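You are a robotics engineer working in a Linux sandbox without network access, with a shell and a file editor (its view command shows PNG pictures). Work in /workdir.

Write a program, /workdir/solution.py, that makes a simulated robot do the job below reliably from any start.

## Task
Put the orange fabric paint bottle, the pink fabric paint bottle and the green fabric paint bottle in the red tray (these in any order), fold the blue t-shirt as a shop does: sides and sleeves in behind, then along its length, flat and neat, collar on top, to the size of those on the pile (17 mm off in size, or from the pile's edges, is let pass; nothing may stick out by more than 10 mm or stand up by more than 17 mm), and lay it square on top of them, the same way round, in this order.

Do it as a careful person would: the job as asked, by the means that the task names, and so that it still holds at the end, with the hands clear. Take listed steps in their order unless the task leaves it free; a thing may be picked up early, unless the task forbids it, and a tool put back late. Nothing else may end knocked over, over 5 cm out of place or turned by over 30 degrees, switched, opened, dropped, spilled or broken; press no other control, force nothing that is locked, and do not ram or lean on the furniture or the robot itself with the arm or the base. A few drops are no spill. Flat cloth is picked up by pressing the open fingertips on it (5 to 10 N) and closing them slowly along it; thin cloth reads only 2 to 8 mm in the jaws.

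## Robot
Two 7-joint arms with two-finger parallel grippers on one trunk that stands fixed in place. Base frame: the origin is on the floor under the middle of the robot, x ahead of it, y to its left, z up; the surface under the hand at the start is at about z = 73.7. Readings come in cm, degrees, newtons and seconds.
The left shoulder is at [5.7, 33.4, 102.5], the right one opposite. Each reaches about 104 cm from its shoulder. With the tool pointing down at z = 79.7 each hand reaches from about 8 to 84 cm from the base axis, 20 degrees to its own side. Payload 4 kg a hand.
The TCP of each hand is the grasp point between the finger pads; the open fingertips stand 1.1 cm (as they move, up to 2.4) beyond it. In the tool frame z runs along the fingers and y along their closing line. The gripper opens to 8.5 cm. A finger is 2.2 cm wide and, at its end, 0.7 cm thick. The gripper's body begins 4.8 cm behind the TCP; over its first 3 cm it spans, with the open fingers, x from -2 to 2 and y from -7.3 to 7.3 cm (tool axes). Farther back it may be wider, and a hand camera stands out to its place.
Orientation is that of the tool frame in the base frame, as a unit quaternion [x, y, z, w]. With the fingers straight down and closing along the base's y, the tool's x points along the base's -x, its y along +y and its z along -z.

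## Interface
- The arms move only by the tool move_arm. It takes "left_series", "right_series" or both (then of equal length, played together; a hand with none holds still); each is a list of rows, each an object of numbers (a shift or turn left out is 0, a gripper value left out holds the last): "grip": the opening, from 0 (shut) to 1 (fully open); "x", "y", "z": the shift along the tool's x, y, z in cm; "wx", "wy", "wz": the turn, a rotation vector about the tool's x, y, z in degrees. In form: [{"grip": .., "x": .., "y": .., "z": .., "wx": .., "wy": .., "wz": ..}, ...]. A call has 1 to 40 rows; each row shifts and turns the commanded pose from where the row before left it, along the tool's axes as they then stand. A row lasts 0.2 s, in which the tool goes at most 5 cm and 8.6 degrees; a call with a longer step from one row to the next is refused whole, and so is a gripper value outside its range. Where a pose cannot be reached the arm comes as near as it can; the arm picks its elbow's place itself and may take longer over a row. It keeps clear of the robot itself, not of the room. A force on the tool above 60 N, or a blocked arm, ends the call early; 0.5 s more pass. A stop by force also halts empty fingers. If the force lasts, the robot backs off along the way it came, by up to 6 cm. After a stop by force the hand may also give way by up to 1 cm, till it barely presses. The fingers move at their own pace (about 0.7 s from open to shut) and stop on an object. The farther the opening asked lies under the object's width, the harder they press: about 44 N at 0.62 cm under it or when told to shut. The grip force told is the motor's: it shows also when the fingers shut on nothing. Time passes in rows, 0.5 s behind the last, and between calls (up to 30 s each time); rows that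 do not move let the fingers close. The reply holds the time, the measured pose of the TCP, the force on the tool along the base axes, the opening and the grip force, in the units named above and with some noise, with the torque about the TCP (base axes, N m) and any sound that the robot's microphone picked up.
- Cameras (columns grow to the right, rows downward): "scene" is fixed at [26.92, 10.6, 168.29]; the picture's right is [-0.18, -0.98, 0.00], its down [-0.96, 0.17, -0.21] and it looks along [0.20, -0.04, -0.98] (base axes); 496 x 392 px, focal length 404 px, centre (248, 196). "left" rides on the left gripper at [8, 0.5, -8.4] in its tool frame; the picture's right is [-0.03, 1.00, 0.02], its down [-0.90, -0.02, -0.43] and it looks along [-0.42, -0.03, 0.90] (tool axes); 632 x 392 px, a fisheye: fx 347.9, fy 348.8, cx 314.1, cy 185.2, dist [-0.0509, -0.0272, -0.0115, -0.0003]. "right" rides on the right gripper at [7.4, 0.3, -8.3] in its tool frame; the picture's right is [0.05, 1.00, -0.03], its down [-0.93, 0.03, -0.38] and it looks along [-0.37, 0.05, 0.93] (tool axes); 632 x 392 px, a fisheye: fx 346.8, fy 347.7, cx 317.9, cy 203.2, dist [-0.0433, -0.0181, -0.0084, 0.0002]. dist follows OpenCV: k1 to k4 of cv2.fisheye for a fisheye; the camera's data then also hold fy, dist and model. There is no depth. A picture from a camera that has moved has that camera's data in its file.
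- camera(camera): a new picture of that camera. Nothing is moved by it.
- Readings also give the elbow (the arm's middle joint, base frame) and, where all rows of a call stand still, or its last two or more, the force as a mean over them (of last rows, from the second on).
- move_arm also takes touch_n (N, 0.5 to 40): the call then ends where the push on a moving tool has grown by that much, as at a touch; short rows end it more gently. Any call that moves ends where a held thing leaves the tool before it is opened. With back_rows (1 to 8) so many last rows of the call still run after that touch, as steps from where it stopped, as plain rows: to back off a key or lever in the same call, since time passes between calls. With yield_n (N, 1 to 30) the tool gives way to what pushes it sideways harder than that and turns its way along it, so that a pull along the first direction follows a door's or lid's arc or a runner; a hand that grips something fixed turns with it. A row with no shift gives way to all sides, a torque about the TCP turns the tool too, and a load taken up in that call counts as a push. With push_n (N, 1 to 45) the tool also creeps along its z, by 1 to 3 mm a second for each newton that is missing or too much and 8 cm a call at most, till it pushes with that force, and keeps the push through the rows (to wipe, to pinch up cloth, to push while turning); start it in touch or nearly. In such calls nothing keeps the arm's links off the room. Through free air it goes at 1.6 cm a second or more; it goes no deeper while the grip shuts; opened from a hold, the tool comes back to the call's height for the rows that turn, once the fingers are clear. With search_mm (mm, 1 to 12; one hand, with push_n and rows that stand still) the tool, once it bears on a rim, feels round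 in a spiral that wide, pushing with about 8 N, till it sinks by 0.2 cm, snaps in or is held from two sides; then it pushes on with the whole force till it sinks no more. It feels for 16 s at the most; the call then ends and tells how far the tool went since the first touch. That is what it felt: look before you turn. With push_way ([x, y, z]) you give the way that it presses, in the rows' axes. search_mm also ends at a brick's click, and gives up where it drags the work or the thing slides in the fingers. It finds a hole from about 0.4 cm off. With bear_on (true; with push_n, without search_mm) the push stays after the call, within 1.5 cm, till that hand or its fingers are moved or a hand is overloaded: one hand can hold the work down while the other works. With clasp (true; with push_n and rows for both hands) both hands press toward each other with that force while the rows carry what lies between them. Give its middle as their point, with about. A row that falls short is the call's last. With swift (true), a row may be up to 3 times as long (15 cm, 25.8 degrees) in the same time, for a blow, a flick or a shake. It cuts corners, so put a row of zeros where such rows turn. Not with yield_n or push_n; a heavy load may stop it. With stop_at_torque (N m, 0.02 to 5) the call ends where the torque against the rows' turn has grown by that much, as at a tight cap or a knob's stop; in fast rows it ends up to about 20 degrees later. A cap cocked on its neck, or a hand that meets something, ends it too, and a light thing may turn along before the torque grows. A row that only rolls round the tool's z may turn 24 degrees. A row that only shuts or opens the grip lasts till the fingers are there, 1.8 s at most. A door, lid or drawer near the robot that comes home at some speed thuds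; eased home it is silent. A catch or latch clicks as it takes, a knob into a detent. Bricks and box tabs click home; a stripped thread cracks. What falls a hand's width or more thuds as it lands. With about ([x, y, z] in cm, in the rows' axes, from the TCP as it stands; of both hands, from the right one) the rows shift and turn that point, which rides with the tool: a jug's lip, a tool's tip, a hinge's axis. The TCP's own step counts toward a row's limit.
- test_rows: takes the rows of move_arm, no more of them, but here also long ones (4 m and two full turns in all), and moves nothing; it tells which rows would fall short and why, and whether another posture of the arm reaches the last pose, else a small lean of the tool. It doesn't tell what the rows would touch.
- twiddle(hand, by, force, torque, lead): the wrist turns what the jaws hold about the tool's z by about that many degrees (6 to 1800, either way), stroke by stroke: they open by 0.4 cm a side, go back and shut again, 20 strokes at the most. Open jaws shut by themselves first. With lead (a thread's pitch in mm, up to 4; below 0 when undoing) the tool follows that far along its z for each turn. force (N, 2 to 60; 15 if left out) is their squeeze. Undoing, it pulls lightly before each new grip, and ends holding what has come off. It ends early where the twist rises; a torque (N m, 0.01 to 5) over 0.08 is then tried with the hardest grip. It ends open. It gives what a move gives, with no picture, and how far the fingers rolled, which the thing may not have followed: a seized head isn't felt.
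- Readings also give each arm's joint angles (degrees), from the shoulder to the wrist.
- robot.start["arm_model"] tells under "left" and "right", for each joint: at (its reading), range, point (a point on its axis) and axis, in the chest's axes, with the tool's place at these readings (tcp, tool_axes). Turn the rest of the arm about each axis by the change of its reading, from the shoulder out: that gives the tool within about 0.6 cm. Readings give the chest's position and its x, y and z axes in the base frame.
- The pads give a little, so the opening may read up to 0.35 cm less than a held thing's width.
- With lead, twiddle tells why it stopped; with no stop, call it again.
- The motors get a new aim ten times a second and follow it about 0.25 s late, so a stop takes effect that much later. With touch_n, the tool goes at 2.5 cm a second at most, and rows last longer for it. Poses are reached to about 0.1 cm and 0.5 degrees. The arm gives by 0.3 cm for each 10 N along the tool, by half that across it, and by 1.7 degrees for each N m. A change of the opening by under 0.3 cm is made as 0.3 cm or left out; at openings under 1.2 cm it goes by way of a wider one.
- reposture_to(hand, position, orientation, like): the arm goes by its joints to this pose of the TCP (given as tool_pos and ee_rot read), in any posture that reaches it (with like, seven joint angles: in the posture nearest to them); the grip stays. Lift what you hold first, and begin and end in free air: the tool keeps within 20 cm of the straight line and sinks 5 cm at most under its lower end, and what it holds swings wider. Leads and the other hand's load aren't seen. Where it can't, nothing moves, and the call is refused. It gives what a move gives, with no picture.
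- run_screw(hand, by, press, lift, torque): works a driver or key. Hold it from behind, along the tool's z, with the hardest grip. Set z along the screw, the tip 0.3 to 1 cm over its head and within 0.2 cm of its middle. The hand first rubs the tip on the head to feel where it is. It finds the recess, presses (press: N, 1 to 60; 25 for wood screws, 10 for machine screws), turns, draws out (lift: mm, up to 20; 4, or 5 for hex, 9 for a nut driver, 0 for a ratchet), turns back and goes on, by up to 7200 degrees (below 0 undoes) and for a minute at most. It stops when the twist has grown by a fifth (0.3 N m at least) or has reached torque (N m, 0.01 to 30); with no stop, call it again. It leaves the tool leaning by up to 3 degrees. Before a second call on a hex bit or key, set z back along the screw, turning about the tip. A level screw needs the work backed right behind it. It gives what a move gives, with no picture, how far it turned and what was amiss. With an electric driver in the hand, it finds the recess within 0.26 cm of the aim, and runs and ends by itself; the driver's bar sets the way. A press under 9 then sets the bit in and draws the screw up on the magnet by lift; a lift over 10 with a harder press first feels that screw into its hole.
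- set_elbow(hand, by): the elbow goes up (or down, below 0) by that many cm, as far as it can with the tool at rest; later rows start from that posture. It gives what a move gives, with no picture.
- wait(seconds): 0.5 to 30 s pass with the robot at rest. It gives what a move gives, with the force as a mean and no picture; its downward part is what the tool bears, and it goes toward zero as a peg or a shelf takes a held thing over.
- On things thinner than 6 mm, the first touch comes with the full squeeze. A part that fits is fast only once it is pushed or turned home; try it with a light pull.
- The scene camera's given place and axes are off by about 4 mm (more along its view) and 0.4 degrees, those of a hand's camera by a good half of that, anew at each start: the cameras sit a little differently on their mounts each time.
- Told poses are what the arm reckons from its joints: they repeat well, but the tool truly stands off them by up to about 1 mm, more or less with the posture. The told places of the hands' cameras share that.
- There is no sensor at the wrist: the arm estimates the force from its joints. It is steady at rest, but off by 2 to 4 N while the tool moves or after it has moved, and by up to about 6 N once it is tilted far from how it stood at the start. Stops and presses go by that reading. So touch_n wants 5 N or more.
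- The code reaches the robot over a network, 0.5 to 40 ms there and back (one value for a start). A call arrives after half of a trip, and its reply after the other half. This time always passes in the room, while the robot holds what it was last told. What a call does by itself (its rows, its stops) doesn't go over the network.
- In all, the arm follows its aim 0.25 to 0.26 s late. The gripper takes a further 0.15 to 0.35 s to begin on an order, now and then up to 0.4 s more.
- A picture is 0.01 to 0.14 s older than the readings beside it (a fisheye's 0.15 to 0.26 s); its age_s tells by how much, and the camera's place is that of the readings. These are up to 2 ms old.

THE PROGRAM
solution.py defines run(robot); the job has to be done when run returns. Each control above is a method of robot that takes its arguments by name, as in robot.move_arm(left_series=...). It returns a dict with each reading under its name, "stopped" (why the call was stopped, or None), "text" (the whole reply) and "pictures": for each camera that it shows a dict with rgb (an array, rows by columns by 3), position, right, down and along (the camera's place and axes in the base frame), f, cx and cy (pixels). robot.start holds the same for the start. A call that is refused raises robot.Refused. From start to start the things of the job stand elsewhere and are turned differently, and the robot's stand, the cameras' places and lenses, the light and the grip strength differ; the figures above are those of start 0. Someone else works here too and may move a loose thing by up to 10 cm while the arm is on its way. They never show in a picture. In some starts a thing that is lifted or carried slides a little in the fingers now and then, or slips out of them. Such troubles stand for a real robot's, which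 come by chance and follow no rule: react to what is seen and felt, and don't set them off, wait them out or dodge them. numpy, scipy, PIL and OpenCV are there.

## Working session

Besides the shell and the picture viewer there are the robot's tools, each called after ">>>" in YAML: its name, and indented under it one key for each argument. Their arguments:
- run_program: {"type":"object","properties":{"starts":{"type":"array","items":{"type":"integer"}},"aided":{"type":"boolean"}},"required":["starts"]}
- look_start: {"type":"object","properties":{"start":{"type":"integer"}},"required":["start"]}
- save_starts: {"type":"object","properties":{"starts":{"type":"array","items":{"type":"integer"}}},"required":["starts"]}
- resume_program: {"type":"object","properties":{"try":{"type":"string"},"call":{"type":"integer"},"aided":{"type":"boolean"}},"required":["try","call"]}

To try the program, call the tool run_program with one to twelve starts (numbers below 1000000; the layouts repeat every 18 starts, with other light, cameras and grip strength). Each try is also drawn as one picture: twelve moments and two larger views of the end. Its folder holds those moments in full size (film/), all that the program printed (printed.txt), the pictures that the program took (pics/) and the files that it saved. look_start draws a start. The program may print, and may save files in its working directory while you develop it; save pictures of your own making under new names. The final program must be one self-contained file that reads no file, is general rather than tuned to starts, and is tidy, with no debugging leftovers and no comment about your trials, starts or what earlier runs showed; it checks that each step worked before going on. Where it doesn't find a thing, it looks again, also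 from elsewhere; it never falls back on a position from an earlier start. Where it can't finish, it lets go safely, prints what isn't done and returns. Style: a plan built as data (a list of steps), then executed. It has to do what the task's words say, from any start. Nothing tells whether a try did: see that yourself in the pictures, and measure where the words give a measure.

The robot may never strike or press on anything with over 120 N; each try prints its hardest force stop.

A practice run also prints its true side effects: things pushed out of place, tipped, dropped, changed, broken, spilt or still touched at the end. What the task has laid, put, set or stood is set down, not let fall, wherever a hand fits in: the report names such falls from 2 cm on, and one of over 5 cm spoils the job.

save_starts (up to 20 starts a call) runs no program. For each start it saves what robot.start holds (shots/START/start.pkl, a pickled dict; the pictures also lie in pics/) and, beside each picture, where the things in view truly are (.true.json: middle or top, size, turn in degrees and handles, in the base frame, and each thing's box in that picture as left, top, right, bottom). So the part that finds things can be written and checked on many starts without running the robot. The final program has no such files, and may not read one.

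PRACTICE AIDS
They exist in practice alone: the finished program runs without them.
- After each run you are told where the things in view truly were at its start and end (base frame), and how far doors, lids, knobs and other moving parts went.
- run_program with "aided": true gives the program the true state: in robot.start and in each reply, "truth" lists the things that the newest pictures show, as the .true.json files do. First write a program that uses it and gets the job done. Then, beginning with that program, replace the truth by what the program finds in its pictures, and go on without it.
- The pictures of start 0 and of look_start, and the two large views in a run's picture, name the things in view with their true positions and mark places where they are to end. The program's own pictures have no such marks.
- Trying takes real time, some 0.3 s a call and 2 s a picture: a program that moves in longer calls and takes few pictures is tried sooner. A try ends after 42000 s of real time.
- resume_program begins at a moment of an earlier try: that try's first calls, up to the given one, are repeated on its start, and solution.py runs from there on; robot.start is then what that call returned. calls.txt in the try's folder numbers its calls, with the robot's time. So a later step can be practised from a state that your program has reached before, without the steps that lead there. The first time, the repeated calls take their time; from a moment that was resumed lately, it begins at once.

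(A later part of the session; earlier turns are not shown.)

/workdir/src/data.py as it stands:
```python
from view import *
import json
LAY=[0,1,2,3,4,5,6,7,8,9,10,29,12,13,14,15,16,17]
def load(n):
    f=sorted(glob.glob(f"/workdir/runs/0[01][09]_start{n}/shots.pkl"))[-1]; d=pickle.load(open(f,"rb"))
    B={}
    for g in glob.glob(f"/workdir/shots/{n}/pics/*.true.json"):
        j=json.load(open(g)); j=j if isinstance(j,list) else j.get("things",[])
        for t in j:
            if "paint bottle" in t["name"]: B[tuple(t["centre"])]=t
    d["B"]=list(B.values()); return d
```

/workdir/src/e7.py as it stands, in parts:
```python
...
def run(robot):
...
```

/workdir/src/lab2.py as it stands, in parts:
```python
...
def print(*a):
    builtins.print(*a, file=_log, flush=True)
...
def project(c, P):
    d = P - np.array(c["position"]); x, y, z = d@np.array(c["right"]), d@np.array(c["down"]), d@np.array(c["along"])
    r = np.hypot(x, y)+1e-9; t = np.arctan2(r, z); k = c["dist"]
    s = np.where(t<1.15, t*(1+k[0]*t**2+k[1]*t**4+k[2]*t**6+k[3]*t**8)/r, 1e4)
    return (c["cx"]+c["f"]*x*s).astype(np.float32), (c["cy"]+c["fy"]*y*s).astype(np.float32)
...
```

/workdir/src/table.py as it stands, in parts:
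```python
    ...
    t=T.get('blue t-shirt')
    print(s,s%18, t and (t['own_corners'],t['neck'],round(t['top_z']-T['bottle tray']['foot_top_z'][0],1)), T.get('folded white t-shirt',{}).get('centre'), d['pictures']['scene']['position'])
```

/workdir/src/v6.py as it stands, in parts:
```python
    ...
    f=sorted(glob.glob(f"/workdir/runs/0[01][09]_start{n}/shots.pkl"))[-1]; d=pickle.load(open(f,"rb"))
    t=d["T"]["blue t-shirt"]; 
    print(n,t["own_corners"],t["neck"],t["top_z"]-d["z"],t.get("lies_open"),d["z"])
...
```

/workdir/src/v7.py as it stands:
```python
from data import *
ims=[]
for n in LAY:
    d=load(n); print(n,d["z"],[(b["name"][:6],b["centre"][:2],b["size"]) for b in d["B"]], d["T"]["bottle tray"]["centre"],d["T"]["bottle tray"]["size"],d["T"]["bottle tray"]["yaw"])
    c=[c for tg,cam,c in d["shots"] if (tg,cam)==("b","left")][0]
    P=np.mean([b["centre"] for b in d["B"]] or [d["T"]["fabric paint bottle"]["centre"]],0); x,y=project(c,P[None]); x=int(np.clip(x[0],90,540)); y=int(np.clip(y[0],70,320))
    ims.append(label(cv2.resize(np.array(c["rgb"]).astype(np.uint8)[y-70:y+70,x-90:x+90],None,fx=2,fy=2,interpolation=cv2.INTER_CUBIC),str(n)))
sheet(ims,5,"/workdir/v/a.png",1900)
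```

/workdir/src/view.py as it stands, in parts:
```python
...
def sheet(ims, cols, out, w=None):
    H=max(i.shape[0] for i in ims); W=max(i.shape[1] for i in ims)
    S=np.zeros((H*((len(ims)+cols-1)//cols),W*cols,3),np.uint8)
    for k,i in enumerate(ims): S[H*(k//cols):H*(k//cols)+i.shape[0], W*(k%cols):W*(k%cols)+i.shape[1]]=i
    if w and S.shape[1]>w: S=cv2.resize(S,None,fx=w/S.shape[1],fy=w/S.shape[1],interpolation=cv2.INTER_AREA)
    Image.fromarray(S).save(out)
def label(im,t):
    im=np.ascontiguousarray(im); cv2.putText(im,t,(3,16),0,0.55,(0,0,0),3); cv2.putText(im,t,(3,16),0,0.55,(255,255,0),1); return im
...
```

View /workdir/v/a.png

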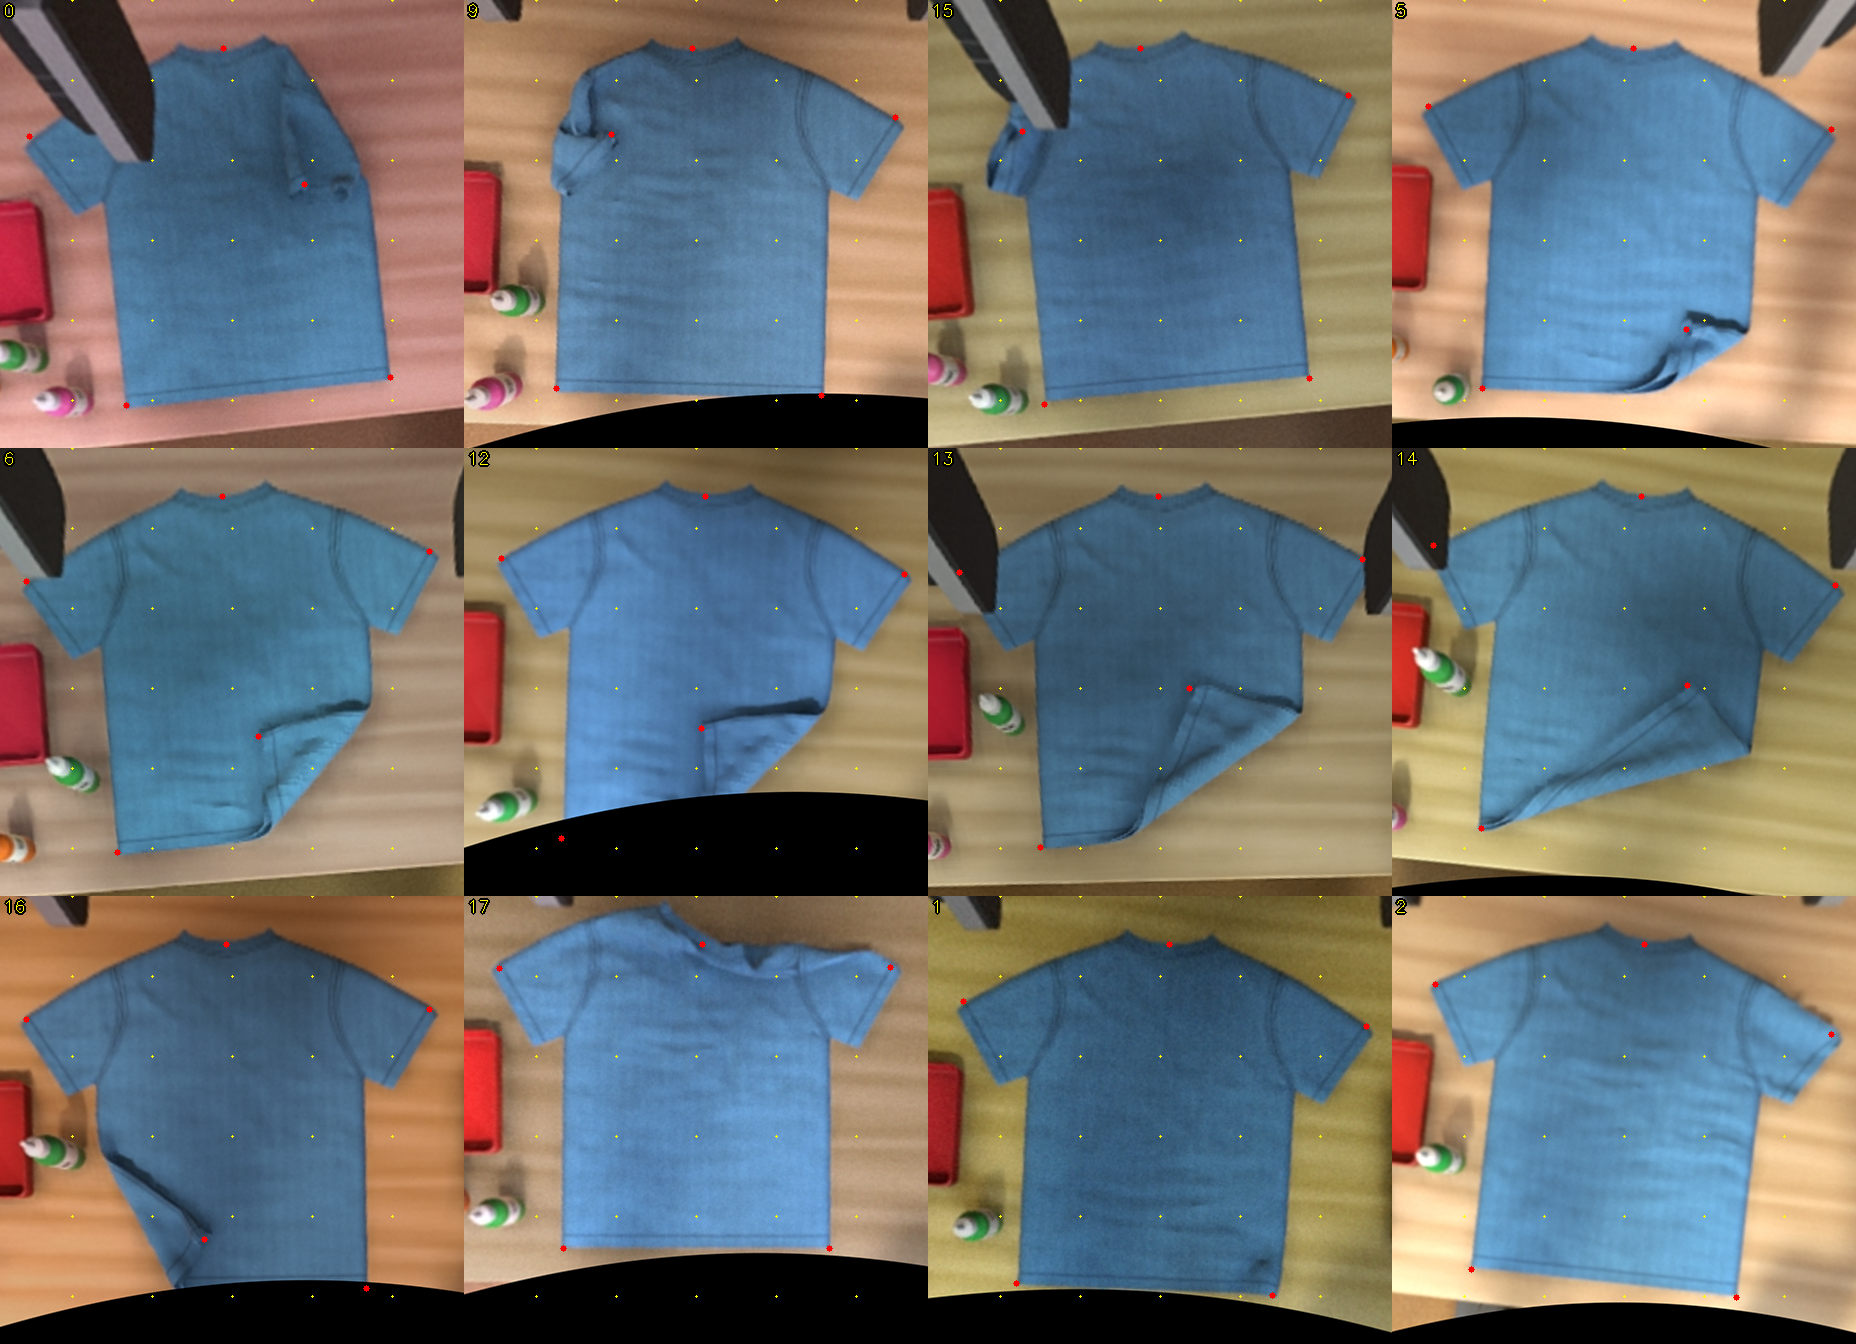

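```bash
cd /workdir/src; cat >> data.py <<'E'
def tray(d): return [t for n,t in d["T"].items() if "tray" in n and "centre" in t] or [t for n,t in d["T"].items() if "tray" in n]
E
sed -i 's/, d\["T"\]\["bottle tray"\]\["centre"\].*$/, [(t.get("centre"),t["size"],t["yaw"]) for t in tray(d)])/; s/(b\["name"\]\[:6\],b\["centre"\]\[:2\],b\["size"\]) for b in d\["B"\]\]/b["centre"][:2] for b in d["B"]], [b["size"] for b in d["B"]][:1]/' v7.py; python3 v7.py
```

```text
0 73.7 [[41.4, 22.6], [39.6, 10.8], [45.0, 16.5]] [[3.5, 3.5, 9.1]] [([56.2, 20.8, 74.8], [12.5, 14.6, 2.2], -84.0)]
1 73.3 [[27.2, 15.5], [33.9, 14.5], [34.2, 2.8]] [[3.5, 3.5, 9.2]] [([46.5, 12.1, 74.5], [12.0, 14.9, 2.3], -94.0)]
2 75.0 [[32.5, 13.3], [33.6, 8.5], [41.4, -1.3]] [[3.3, 3.3, 10.5]] [([48.7, 8.0, 76.0], [12.9, 15.1, 2.1], -97.0)]
3 73.9 [[54.9, 29.5], [42.8, 14.3], [56.4, 7.0]] [[3.4, 3.4, 9.5]] [([59.3, 17.8, 75.1], [11.5, 14.5, 2.3], -89.0)]
4 73.1 [[44.1, 15.2], [52.4, -3.3], [42.6, -2.0]] [[3.5, 3.5, 9.1]] [(None, [11.3, 13.8], -96.0)]
5 74.0 [[38.7, -0.5], [35.1, 7.5], [34.0, -8.2]] [[3.4, 3.4, 10.0]] [(None, [11.9, 14.0], -93.0)]
6 73.1 [[40.8, 11.1], [39.3, 18.7], [49.4, 3.1]] [[3.2, 3.2, 10.1]] [([58.1, 14.6, 74.2], [13.3, 14.3, 2.2], -86.0)]
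7 74.9 [[44.7, 20.2], [28.5, 11.6], [28.2, 3.8]] [[3.6, 3.6, 10.5]] [([42.9, 8.5, 76.0], [12.7, 14.0, 2.2], -90.0)]
8 75.0 [[37.3, 18.8], [34.0, 8.5], [41.4, 2.8]] [[3.2, 3.2, 9.6]] [([53.9, 11.2, 76.0], [13.4, 14.0, 2.1], -93.0)]
9 74.6 [[33.5, 19.5], [28.0, 6.7], [38.6, 3.8]] [[3.7, 3.7, 9.1]] [([46.9, 14.1, 75.8], [13.2, 14.8, 2.3], -92.0)]
10 73.4 [[35.9, 16.5], [35.8, 9.0], [51.0, 0.0]] [[3.6, 3.6, 10.5]] [([52.6, 10.4, 74.5], [12.1, 14.7, 2.3], -88.0)]
29 73.1 [[34.1, 24.9], [32.5, 8.9], [49.0, 7.6]] [[3.6, 3.6, 10.5]] [([49.8, 19.0, 74.1], [13.0, 14.3, 2.1], -87.0)]
12 74.4 [[37.9, 27.3], [31.4, 20.6], [29.1, 8.7]] [[3.4, 3.4, 9.6]] [([44.4, 17.1, 75.4], [11.8, 16.2, 2.2], -92.0)]
13 73.8 [[51.4, 24.4], [40.8, 10.4], [56.2, 1.2]] [[3.2, 3.2, 9.1]] [([59.2, 12.1, 74.9], [11.6, 15.6, 2.3], -88.0)]
14 74.5 [[44.0, 17.1], [40.5, 12.0], [57.1, 4.1]] [[3.4, 3.4, 10.1]] [([59.2, 13.8, 75.6], [11.8, 14.7, 2.2], -96.0)]
15 74.8 [[42.1, 21.7], [42.6, 15.9], [39.0, 8.2]] [[3.6, 3.6, 9.2]] [([56.6, 19.8, 75.9], [12.2, 15.3, 2.4], -84.0)]
16 73.4 [[31.9, 20.4], [36.7, 29.7], [45.3, 7.6]] [[3.5, 3.5, 10.3]] [([47.1, 18.2, 74.4], [11.8, 14.2, 2.2], -89.0)]
17 73.1 [[34.4, 14.6], [47.0, 25.3], [33.3, 7.7]] [[3.4, 3.4, 9.1]] [([47.6, 15.4, 74.2], [13.2, 14.8, 2.2], -90.0)]
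```

View /workdir/v/a.png

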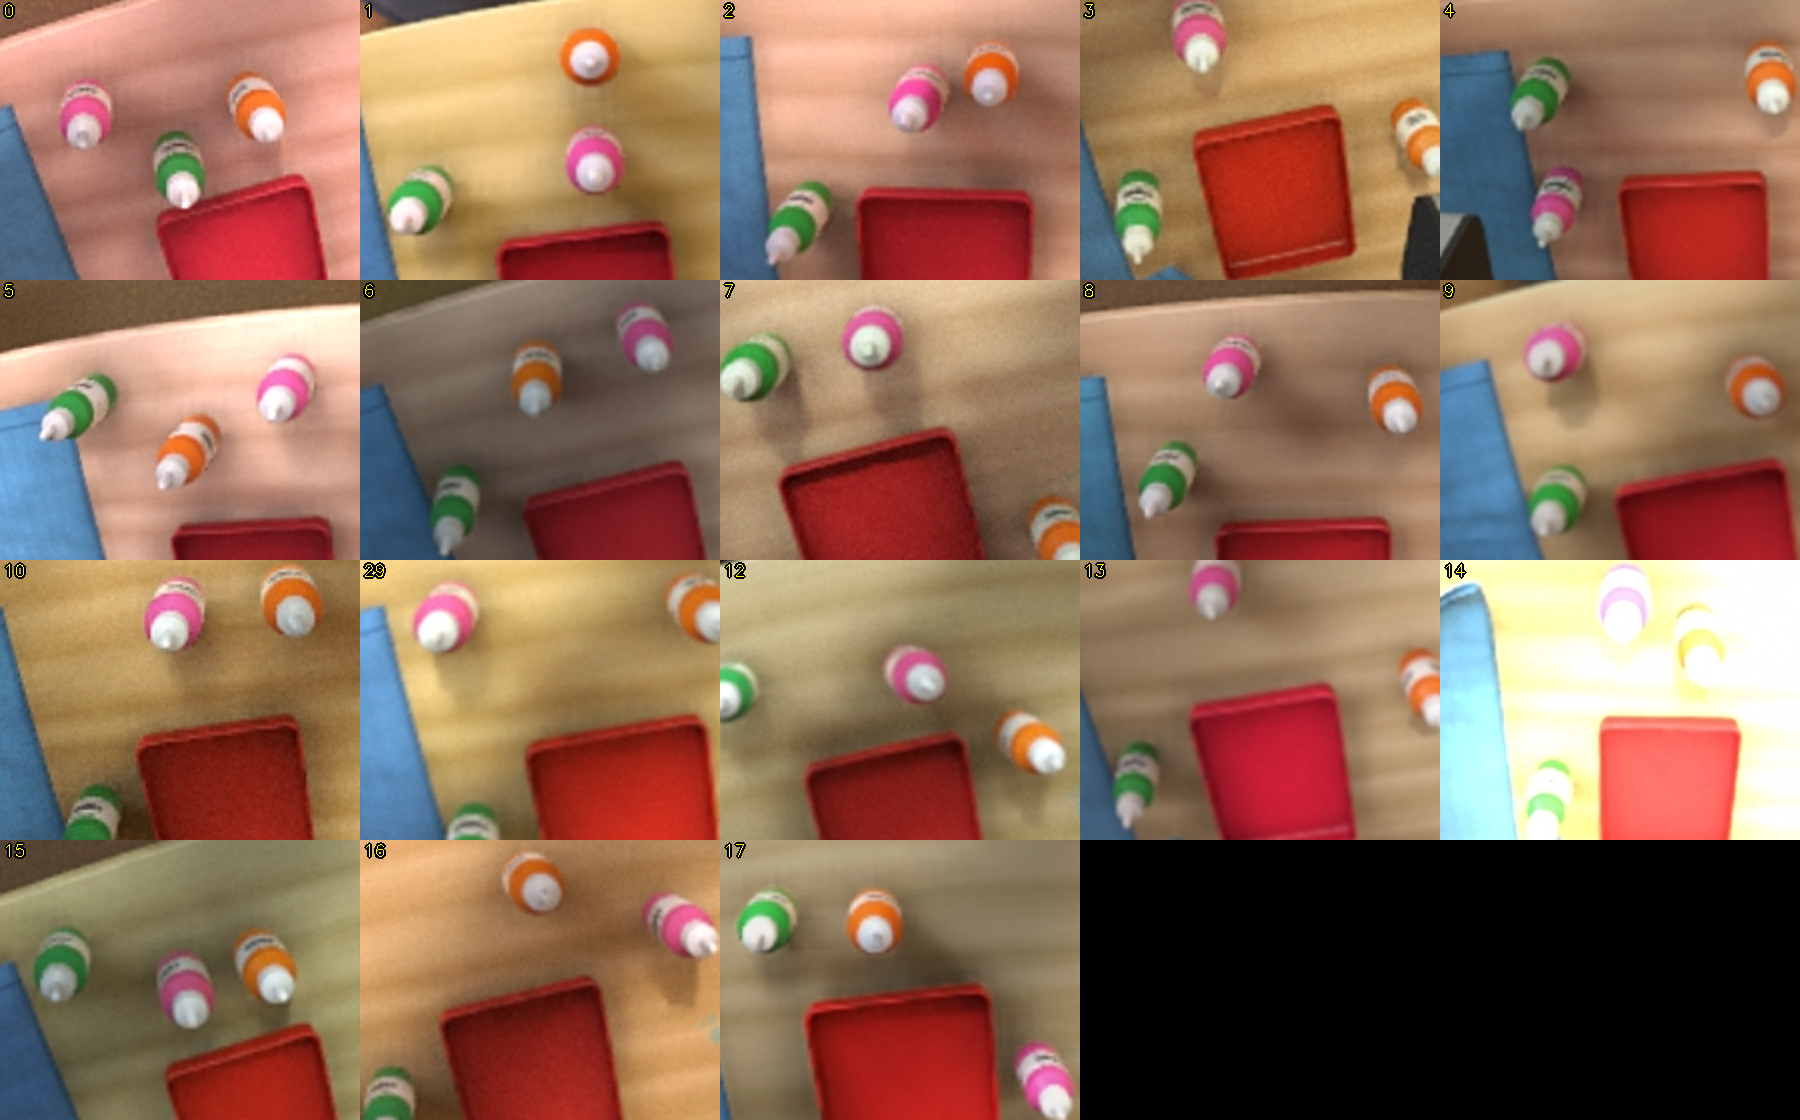

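>>> save_starts:
  starts: [1000,1001,1002,1003,1004,1005,1006,1007,1008,1009,1010,1011,1012,1013,1014,1015,1016,1017,1018,1019]

```text
shots/1000: start.pkl, pics/000_scene.true.json, pics/000_right.true.json, pics/000_left.true.json
shots/1001: start.pkl, 
shots/1002: start.pkl, 
shots/1003: start.pkl, pics/000_scene.true.json, pics/000_right.true.json, pics/000_left.true.json
shots/1004: start.pkl, pics/000_scene.true.json, pics/000_right.true.json, pics/000_left.true.json
shots/1005: start.pkl, pics/000_scene.true.json, pics/000_right.true.json, pics/000_left.true.json
shots/1006: start.pkl, pics/000_scene.true.json, pics/000_right.true.json, pics/000_left.true.json
shots/1007: start.pkl, pics/000_scene.true.json, pics/000_right.true.json, pics/000_left.true.json
shots/1008: start.pkl, pics/000_scene.true.json, pics/000_right.true.json, pics/000_left.true.json
shots/1009: start.pkl, pics/000_scene.true.json, pics/000_right.true.json, pics/000_left.true.json
shots/1010: start.pkl, pics/000_scene.true.json, pics/000_right.true.json, pics/000_left.true.json
shots/1011: start.pkl, pics/000_scene.true.json, pics/000_right.true.json, pics/000_left.true.json
shots/1012: start.pkl, pics/000_scene.true.json, pics/000_right.true.json, pics/000_left.true.json
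shots/1013: start.pkl, pics/000_scene.true.json, pics/000_right.true.json, pics/000_left.true.json
shots/1014: start.pkl, pics/000_scene.true.json, pics/000_right.true.json, pics/000_left.true.json
shots/1015: start.pkl, pics/000_scene.true.json, pics/000_right.true.json, pics/000_left.true.json
shots/1016: start.pkl, pics/000_scene.true.json, pics/000_right.true.json, pics/000_left.true.json
shots/1017: start.pkl, pics/000_scene.true.json, pics/000_right.true.json, pics/000_left.true.json
shots/1018: start.pkl, pics/000_scene.true.json, pics/000_right.true.json, pics/000_left.true.json
shots/1019: start.pkl, 
```

>>> save_starts:
  starts: [1020,1021,1022,1023,1024,1025,1026,1027,1028,1029,1030,1031,1032,1033,1034,1035,1036,1037,1038,1039]

```text
shots/1020: start.pkl, 
shots/1021: start.pkl, pics/000_scene.true.json, pics/000_right.true.json, pics/000_left.true.json
shots/1022: start.pkl, pics/000_scene.true.json, pics/000_right.true.json, pics/000_left.true.json
shots/1023: start.pkl, pics/000_scene.true.json, pics/000_right.true.json, pics/000_left.true.json
shots/1024: start.pkl, pics/000_scene.true.json, pics/000_right.true.json, pics/000_left.true.json
shots/1025: start.pkl, pics/000_scene.true.json, pics/000_right.true.json, pics/000_left.true.json
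shots/1026: start.pkl, pics/000_scene.true.json, pics/000_right.true.json, pics/000_left.true.json
shots/1027: start.pkl, pics/000_scene.true.json, pics/000_right.true.json, pics/000_left.true.json
shots/1028: start.pkl, pics/000_scene.true.json, pics/000_right.true.json, pics/000_left.true.json
shots/1029: start.pkl, pics/000_scene.true.json, pics/000_right.true.json, pics/000_left.true.json
shots/1030: start.pkl, pics/000_scene.true.json, pics/000_right.true.json, pics/000_left.true.json
shots/1031: start.pkl, pics/000_scene.true.json, pics/000_right.true.json, pics/000_left.true.json
shots/1032: start.pkl, pics/000_scene.true.json, pics/000_right.true.json, pics/000_left.true.json
shots/1033: start.pkl, pics/000_scene.true.json, pics/000_right.true.json, pics/000_left.true.json
shots/1034: start.pkl, pics/000_scene.true.json, pics/000_right.true.json, pics/000_left.true.json
shots/1035: start.pkl, pics/000_scene.true.json, pics/000_right.true.json, pics/000_left.true.json
shots/1036: start.pkl, pics/000_scene.true.json, pics/000_right.true.json, pics/000_left.true.json
shots/1037: start.pkl, pics/000_scene.true.json, pics/000_right.true.json, pics/000_left.true.json
shots/1038: start.pkl, pics/000_scene.true.json, pics/000_right.true.json, pics/000_left.true.json
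shots/1039: start.pkl, pics/000_scene.true.json, pics/000_right.true.json, pics/000_left.true.json
```

```bash
cd /workdir/src; python3 - <<'E'
from data import *
for n in LAY:
    d=load(n); print(n,[(t+cam[0],int(np.median(c["rgb"])),int(100*(np.array(c["rgb"]).max(2)>=253).mean())) for t,cam,c in d["shots"]]) if n in (14,6,5,29) else 0
ims=[];o=[]
for f in sorted(glob.glob("/workdir/shots/*/start.pkl"),key=lambda f:(len(f),f)):
    s=pickle.load(open(f,"rb"))
    for cam in ("left","right"):
        im=np.array(s["pictures"][cam]["rgb"]).astype(np.uint8); o.append((np.percentile(im.mean(2),80),(im.max(2)>=253).mean(),f.split("/")[-2]+cam[0],im))
o.sort(key=lambda a:a[0]); print([(a[2],int(a[0]),int(100*a[1])) for a in o[:8]+o[-22:]],len(o))
sheet([label(a[3].copy(),a[2]) for a in o[:4]+o[-12:]],4,"/workdir/v/a.png",1800)
E
```

```text
5 [('al', 110, 0), ('ar', 126, 2), ('bl', 145, 16), ('br', 120, 0), ('cr', 144, 7), ('dr', 124, 0), ('er', 132, 0)]
6 [('al', 95, 0), ('ar', 105, 0), ('bl', 82, 0), ('br', 99, 0), ('b2r', 94, 0), ('cr', 108, 0), ('dr', 96, 0), ('er', 86, 0)]
29 [('al', 103, 0), ('ar', 112, 0), ('bl', 124, 1), ('br', 103, 0), ('cr', 123, 1), ('dr', 122, 0), ('er', 99, 0)]
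14 [('al', 254, 74), ('ar', 100, 0), ('bl', 241, 65), ('br', 109, 0), ('b2r', 97, 0), ('cr', 106, 0), ('dr', 118, 0), ('er', 102, 0)]
[('18l', 103, 0), ('35r', 110, 0), ('206r', 112, 0), ('1027r', 112, 0), ('1038l', 113, 0), ('1033l', 113, 0), ('8r', 115, 0), ('1017r', 116, 0), ('1008l', 164, 1), ('1016l', 164, 0), ('1022r', 166, 0), ('44l', 166, 1), ('5l', 167, 0), ('1019r', 167, 0), ('2r', 168, 3), ('29l', 168, 0), ('2l', 170, 3), ('1028l', 170, 0), ('31r', 172, 2), ('1002l', 173, 5), ('1014l', 175, 0), ('49l', 176, 0), ('1001l', 178, 0), ('41l', 178, 4), ('1032l', 179, 0), ('3l', 182, 6), ('0l', 186, 10), ('1032r', 186, 5), ('31l', 206, 15), ('14l', 254, 79)] 156
```

View /workdir/v/a.png

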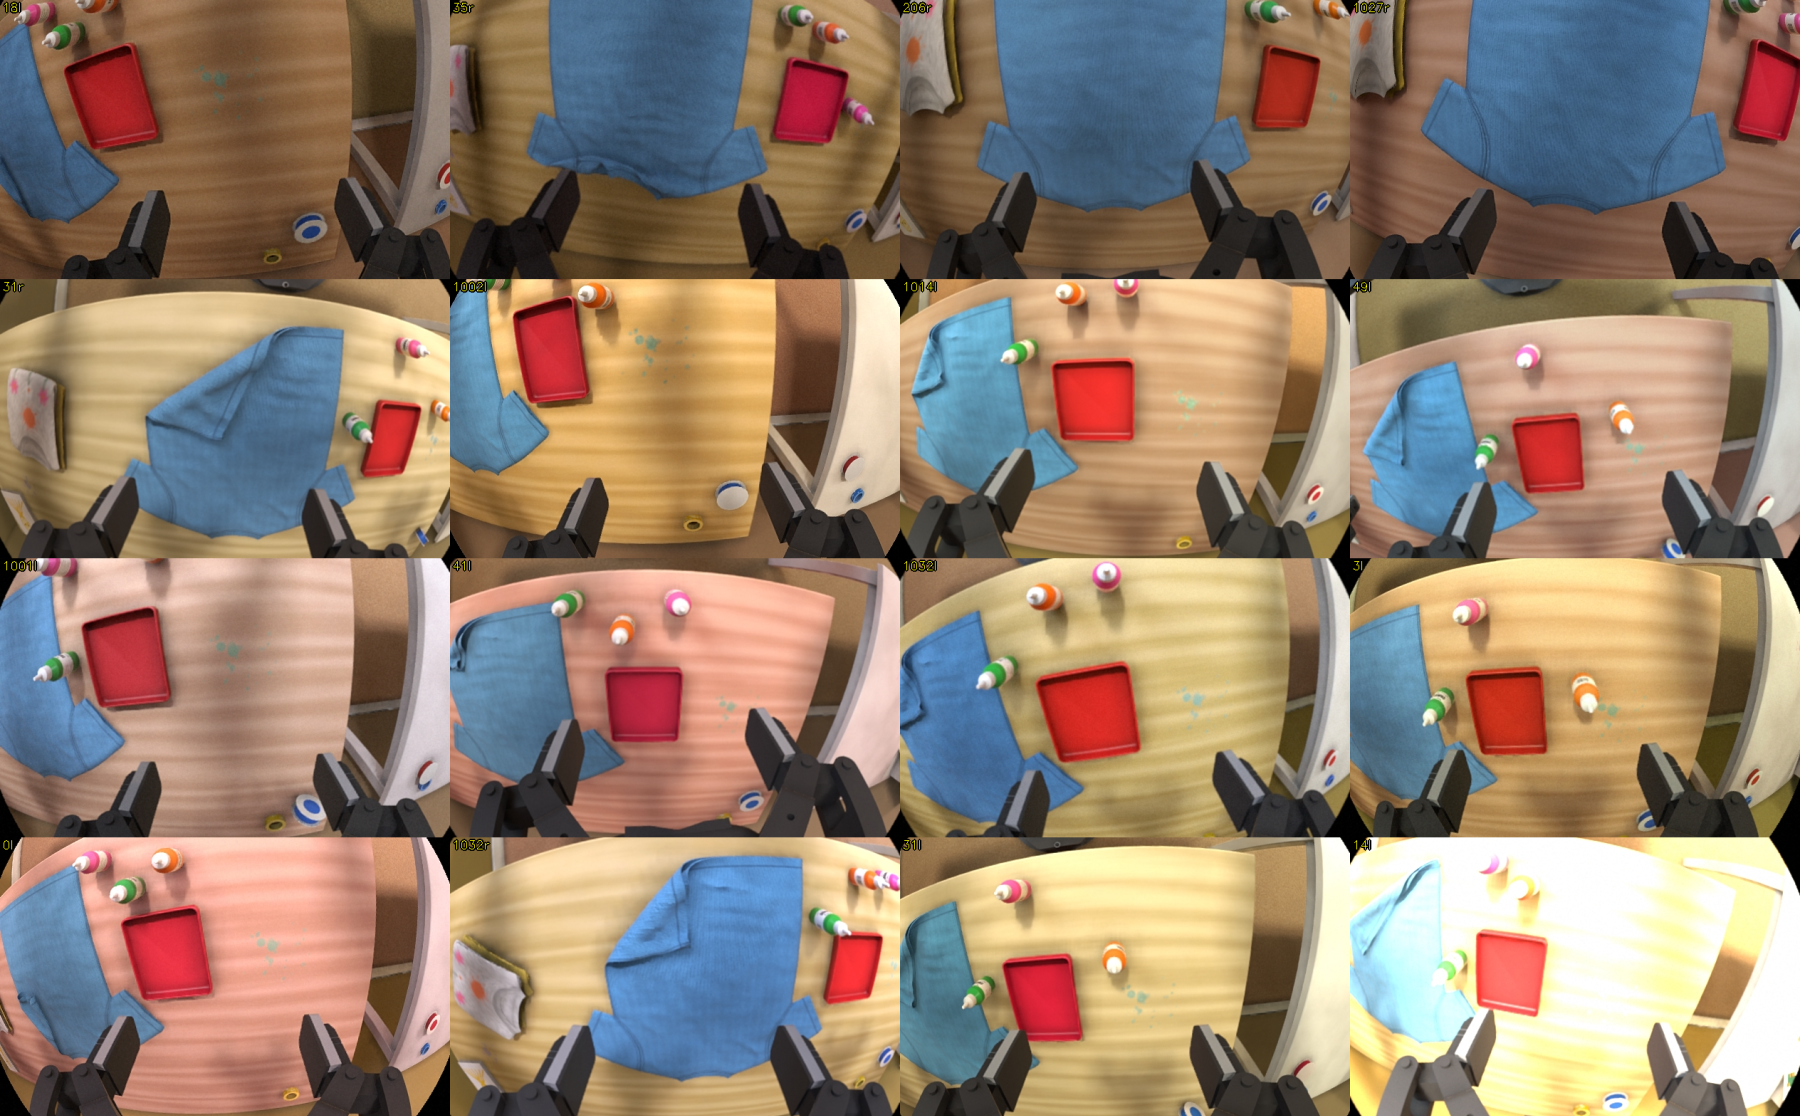

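```bash
cd /workdir/src
python3 - <<'E'
from data import *
ims=[]
for n in LAY:
    d=load(n); best=[]
    for b in d["B"]:
        for t,cam,c in d["shots"]:
            P=np.array(b["centre"]); v=P-c["position"]; x,y=project(c,P[None])
            if 30<x[0]<600 and 30<y[0]<260: best.append((np.hypot(*v[:2])/np.linalg.norm(v)**2,len(best),b,c,v))
    _,_,b,c,v=max(best); s=np.array([v[1],-v[0],0]); s/=np.linalg.norm(s)
    Z,S=np.meshgrid(np.arange(1.2,-0.2,-1/300),np.arange(-.8,.8,1/110),indexing="ij")
    P=np.array([*b["centre"][:2],d["z"]])+S[...,None]*b["size"][0]*s+Z[...,None]*b["size"][2]*np.array([0,0,1])
    im=cv2.remap(np.array(c["rgb"]).astype(np.uint8),*project(c,P),cv2.INTER_CUBIC)
    for k in range(11): im[60+30*k,:20]=(255,255,0)
    ims.append(label(im,"%d el %.0f"%(n,np.degrees(np.arctan2(-v[2],np.hypot(*v[:2]))))))
sheet(ims,9,"/workdir/v/a.png",1800)
E
```

```text
(no output)
```

View /workdir/v/a.png

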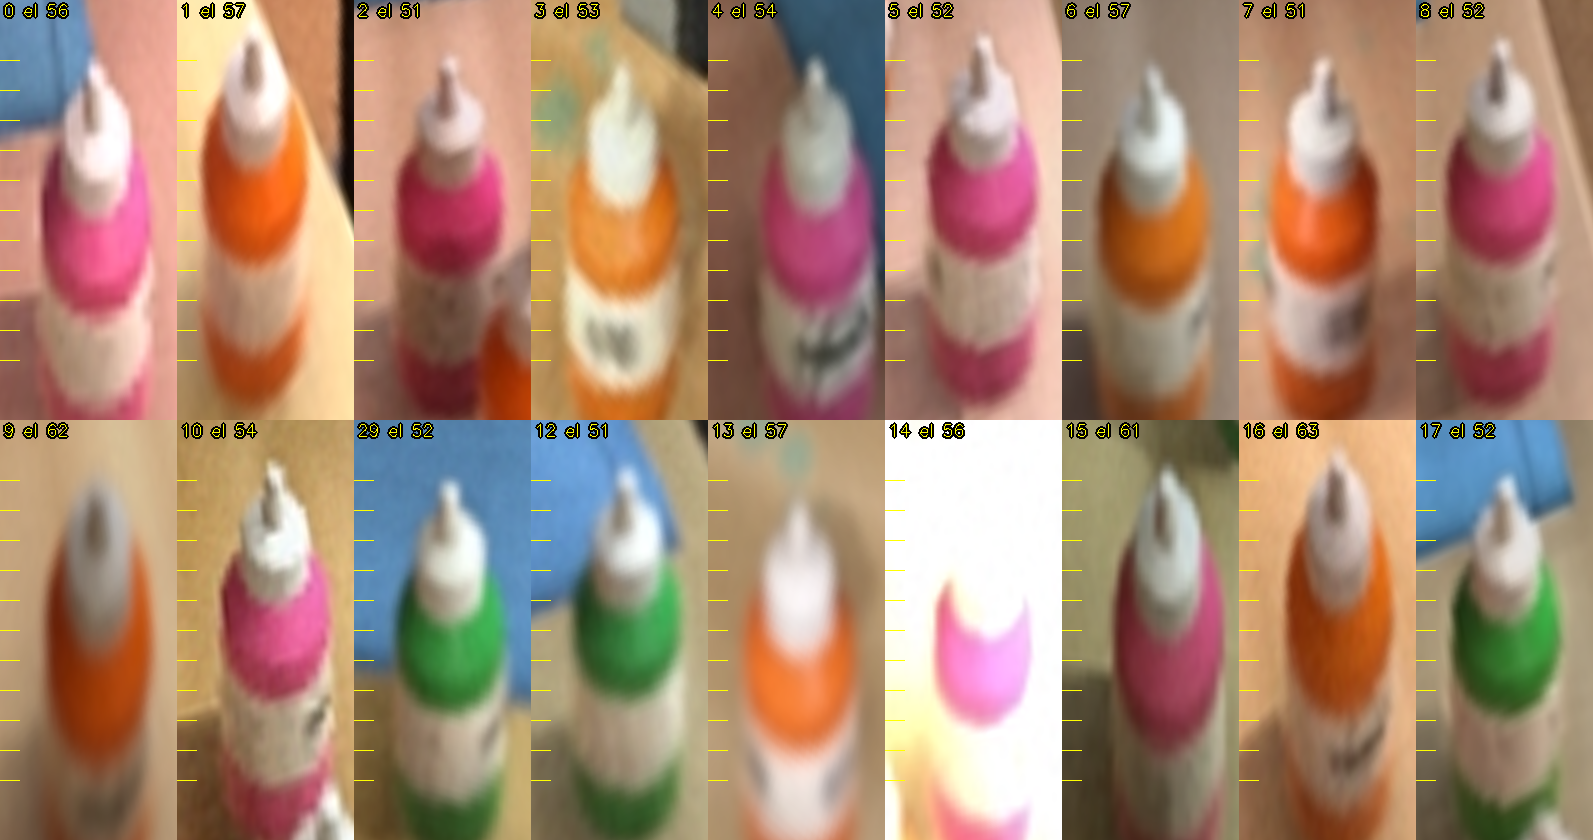

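```bash
cd /workdir/src; cat >> data.py <<'E'
def allpics():
    """(start, layout data, tag, picture)"""
    Ls=[load(n) for n in LAY]
    for n,d in zip(LAY,Ls):
        for t,cam,c in d["shots"]: yield n,d,t+cam[0],c
    for f in sorted(glob.glob("/workdir/shots/*/start.pkl"),key=lambda f:(len(f),f)):
        n=int(f.split("/")[-2]); s=pickle.load(open(f,"rb"))
        for cam in ("left","right"): yield n,Ls[n%18],"s"+cam[0],s["pictures"][cam]
E
python3 - <<'E'
from data import *
S=np.full((900,1500,3),255,np.uint8)
def put(col,kind):
    col=np.array(col,float); r,g,b=col/col.sum()
    p=(int(500+(r-g)*1200),int(200-(b-(r+g)/2)*1200))
    c=tuple(int(v) for v in col)
    if kind=="b": cv2.circle(S,p,4,c,-1)
    elif kind=="t": cv2.drawMarker(S,p,c,cv2.MARKER_CROSS,7)
    elif kind=="p": cv2.drawMarker(S,p,(0,0,0),cv2.MARKER_SQUARE,5)
    else: cv2.drawMarker(S,p,(0,0,255),cv2.MARKER_TRIANGLE_UP,5)
for n,d,t,c in allpics():
    if n==14 and t[-1]=="l": continue
    im=cv2.GaussianBlur(np.array(c["rgb"]).astype(np.float32),(0,0),1)
    def sm(P,k):
        x,y=project(c,np.array(P)[None])
        if 40<x[0]<590 and 10<y[0]<235: put(im[int(y[0]),int(x[0])],k)
    for b in d["B"]:
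        P=np.array([*b["centre"][:2],d["z"]+0.58*b["size"][2]]); v=c["position"]-P; 
        if np.linalg.norm(v)<55:
            v[2]=0; sm(P+1.3*v/np.linalg.norm(v),"b"); sm(P+[0,0,2.0],"c")
    T=tray(d)[0]; p=T.get("centre") or T["top"]; sm(p,"t"); sm([p[0]+8,p[1]+14,d["z"]],"t"); sm(d["T"]["blue t-shirt"]["centre"],"t")
    p=d["T"].get("folded white t-shirt")
    if p:
        for q in p["corners"]: sm(np.array(p["centre"])*.55+.45*np.array(q)+[0,0,1],"p")
for a in np.arange(-.4,.81,.1): cv2.putText(S,"%.1f"%a,(int(500+a*1200),890),0,.5,(0,0,0)); cv2.line(S,(int(500+a*1200),0),(int(500+a*1200),900),(220,220,220))
for a in np.arange(-.6,.2,.1): cv2.putText(S,"%.1f"%a,(0,int(200-a*1200)),0,.5,(0,0,0)); cv2.line(S,(0,int(200-a*1200)),(1500,int(200-a*1200)),(220,220,220))
Image.fromarray(S).save("/workdir/v/a.png")
E
```

```text
(no output)
```

View /workdir/v/a.png

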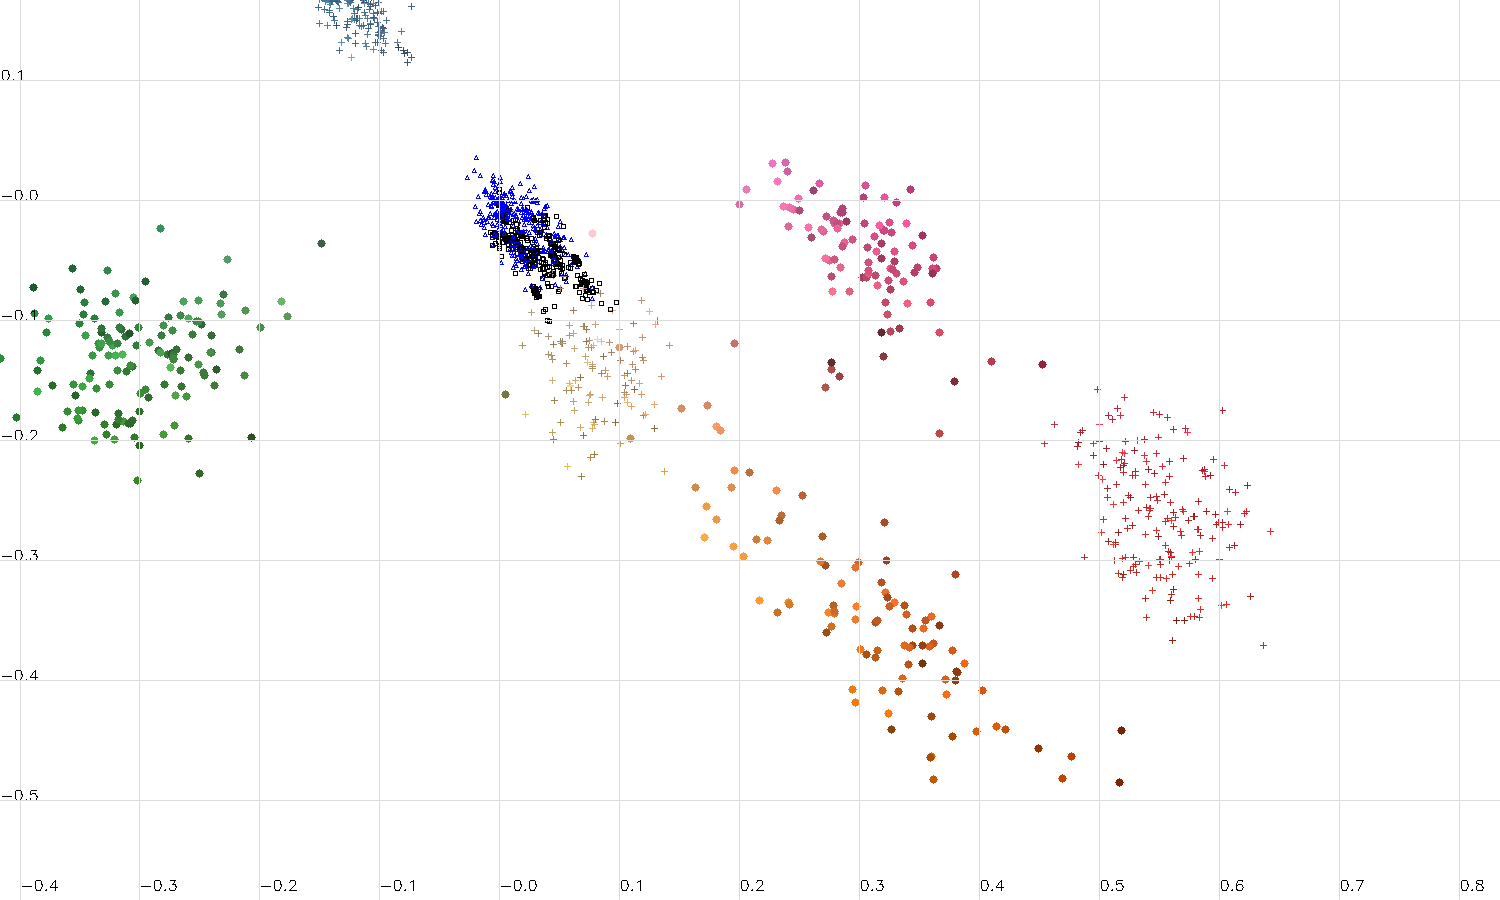

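```bash
cd /workdir; cat runs/*/log.txt | grep '!!' | sed 's/[0-9.]\+/N/g' | sort | uniq -c | sort -rn | cut -c1-420 | head -20; ls runs/013_start8; head -30 runs/013_start8/calls.txt | cut -c1-250; tail -3 runs/013_start8/calls.txt | cut -c1-200; cut -c1-200 runs/013_start188/log.txt | sed -n 4,22p; python3 -c "
import pickle; s=pickle.load(open('shots/1000/start.pkl','rb')); print(list(s)); print(s['arm_model']['right']['range'])"
```

```text
     19    !! ['right hand out of reach, approached as far as the arm can: row N (row N: joint N at its end (N is at the shoulder); short by N cm and N degrees)']
     12    !! ['left hand out of reach, approached as far as the arm can: row N (row N: joint N, N at its end (N is at the shoulder); short by N cm and N degrees)']
      9    !! ['right hand out of reach, approached as far as the arm can: row N (row N: joint N, N at its end (N is at the shoulder); short by N cm and N degrees)']
      3    !! ['left hand out of reach, approached as far as the arm can: row N (row N: joint N at its end (N is at the shoulder); short by N cm and N degrees)']
      1    !! ['stopped in row N (right hand): the held thing left the tool; the commanded pose is now the measured one']
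calls.txt
film
film.png
log.txt
pics
printed.txt
shots.pkl
solution.py
1 0.0 s camera
2 9.2 s reposture_to
3 13.7 s reposture_to
4 17.4 s move_arm
5 18.7 s move_arm
6 21.2 s move_arm
7 23.3 s move_arm
8 25.5 s move_arm
9 25.6 s camera
10 28.2 s move_arm
11 29.6 s move_arm
12 32.3 s move_arm
13 35.4 s move_arm
14 37.7 s move_arm
15 37.7 s camera
16 39.2 s move_arm
17 42.1 s move_arm
18 43.0 s move_arm
19 43.9 s move_arm
20 50.7 s reposture_to
21 50.7 s camera
22 54.0 s move_arm
23 55.4 s move_arm
24 58.1 s move_arm
25 60.2 s move_arm
26 62.3 s move_arm
27 62.3 s camera
28 65.0 s move_arm
29 66.3 s move_arm
30 69.0 s move_arm
84 160.7 s move_arm
85 160.7 s camera
86 160.7 s camera
 t 17.2 +3.5 n 15 real 2 right [  36.    -2.9   82.4 -183.1   -0.3   -5. ] err [-0.05  0.03  0.02] F [0.6, -0.4, 3.7] open 3.32 0.1 [ 36.  34. -17. 102.  16.  50. -64.]
 t 18.6 +1.4 n 4 real 5 right [  36.    -2.9   75.4 -183.1   -0.3   -5. ] err [-0.02  0.04 -0.05] F [1.7, 1.1, 3.3] open 3.32 0.0 [ 38.  42. -14. 105.  19.  40. -67.]
 t 21.3 +2.7 n 9 real 26 right [  36.    -4.4   75.4 -183.1   -0.3   -5. ] err [ 0.03  0.13 -0.17] F [0.9, 1.9, 6.9] open 0.35 2.5 [ 37.  40. -13. 108.  19.  38. -67.]
PINCH 0.35
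 t 23.4 +2.1 n 8 real 26 right [  36.   -16.6   76.5 -183.1    1.1   20. ] err [-0.07 -0.15  0.09] F [1.3, 2.1, 4.1] open 0.33 1.9 [-17.  38. -36. 133.  12.  10. -26.]
 t 25.5 +2.1 n 6 real 15 right [  35.8  -19.6   85.3 -183.1    1.1   20. ] err [-0.06 -0.12  0.13] F [0.0, 0.0, 4.6] open 2.2 0.0 [-39.  27. -56. 128.   6.  30. -21.]
TRUE hem [[-0.4, -16.3, 0.1], [1.3, 1.2, 1.6], [29.1, 22.4, 0.2], [34.3, -24.9, 0.3]] neck [42.8, 0.5, 0.1] mid 0.4 top 2.9
 t 28.2 +2.7 n 10 real 2 right [  63.8   -0.6   82.2 -128.6    0.     0. ] err [-0.   -0.08 -0.  ] F [2.4, -0.4, 4.4] open 3.32 0.1 [ 16.  64. -41.  46.  37.  79.   6.]
 t 29.5 +1.3 n 4 real 6 right [  63.8   -0.6   75.2 -128.6    0.     0. ] err [-0.02 -0.14  0.04] F [-0.1, 0.3, 3.7] open 3.32 0.0 [ 16.  69. -39.  50.  38.  72.   5.]
 t 32.2 +2.7 n 9 real 38 right [  65.    -1.5   75.2 -128.6    0.     0. ] err [-0.09  0.04  0.14] F [-0.6, 0.8, 7.6] open 0.55 4.8 [ 16.  69. -39.  48.  38.  72.   7.]
PINCH 0.55
 t 35.4 +3.2 n 13 real 45 right [  69.1  -21.4   76.5 -210.1    5.     8.7] err [ 0.03 -0.16  0.01] F [-2.5, -0.2, 2.7] open 0.48 3.1 [ -6.  58. -27.  68.  20.  53. -49.]
 t 38.2 +2.8 n 6 real 27 right [  67.1  -24.8   85.3 -210.1    5.     8.7] err [ 0.06 -0.05 -0.02] F [1.1, 1.4, 3.3] open 2.2 0.0 [-12.  50. -30.  69.  18.  60. -46.]
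TRUE curl [[-0.4, -16.3, 0.1], [1.6, -1.1, 1.6], [38.0, -1.2, 1.4], [34.4, -24.8, 0.3]] neck [42.8, 0.5, 0.1] mid 0.5 top 2.9
 t 40.0 +1.8 n 5 real 7 right [  68.7  -16.8   75.6 -210.1   -2.    -3.5] err [ 0.02 -0.13  0.01] F [2.6, 1.9, 4.5] open 1.28 0.0 [  8.  65. -22.  49.  24.  72. -57.]
 t 43.1 +3.1 n 10 real 39 right [  66.9  -20.    74.3 -210.1   -2.    -3.5] err [ 0.08 -0.08  0.25] F [0.2, 1.4, 4.2] open 8.51 0.2 [  5.  63. -22.  58.  24.  66. -57.]
 t 44.2 +1.1 n 2 real 8 right [  67.   -20.1   81.5 -210.2   -2.1   -3.8] err [-0.04  0.01 -0.09] F [-0.6, 1.4, 3.1] open 8.51 0.0 [  5.  58. -22.  55.  23.  74. -55.]
 t 45.1 +0.9 n 2 real 1 right [  66.9  -20.1   87.4 -210.2   -2.2   -3.9] err [-0.02 -0.08  0.01] F [1.0, -0.2, 2.5] open 8.51 0.1 [  6.  55. -22.  50.  21.  82. -53.]
TRUE side0 [[0.2, -16.6, 0.1], [1.7, -1.1, 1.6], [35.7, -5.5, 1.6], [35.1, -24.2, 0.3]] neck [43.0, 1.0, 0.1] mid 0.4 top 2.5
['stopped', 'text', 'time', 'left_tool_pos', 'left_ee_rot', 'left_force', 'left_ft_torque', 'left_opening', 'left_grasp_force', 'left_joint angles', 'left_elbow', 'right_tool_pos', 'right_ee_rot', 'right_force', 'right_ft_torque', 'right_opening', 'right_grasp_force', 'right_joint angles', 'right_elbow', 'chest position', 'chest axes', 'pictures', 'arm_model']
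[[-175.0, 175.0], [-126.0, 126.0], [-175.0, 175.0], [2.0, 145.0], [-175.0, 175.0], [-117.0, 117.0], [-175.0, 175.0]]
```

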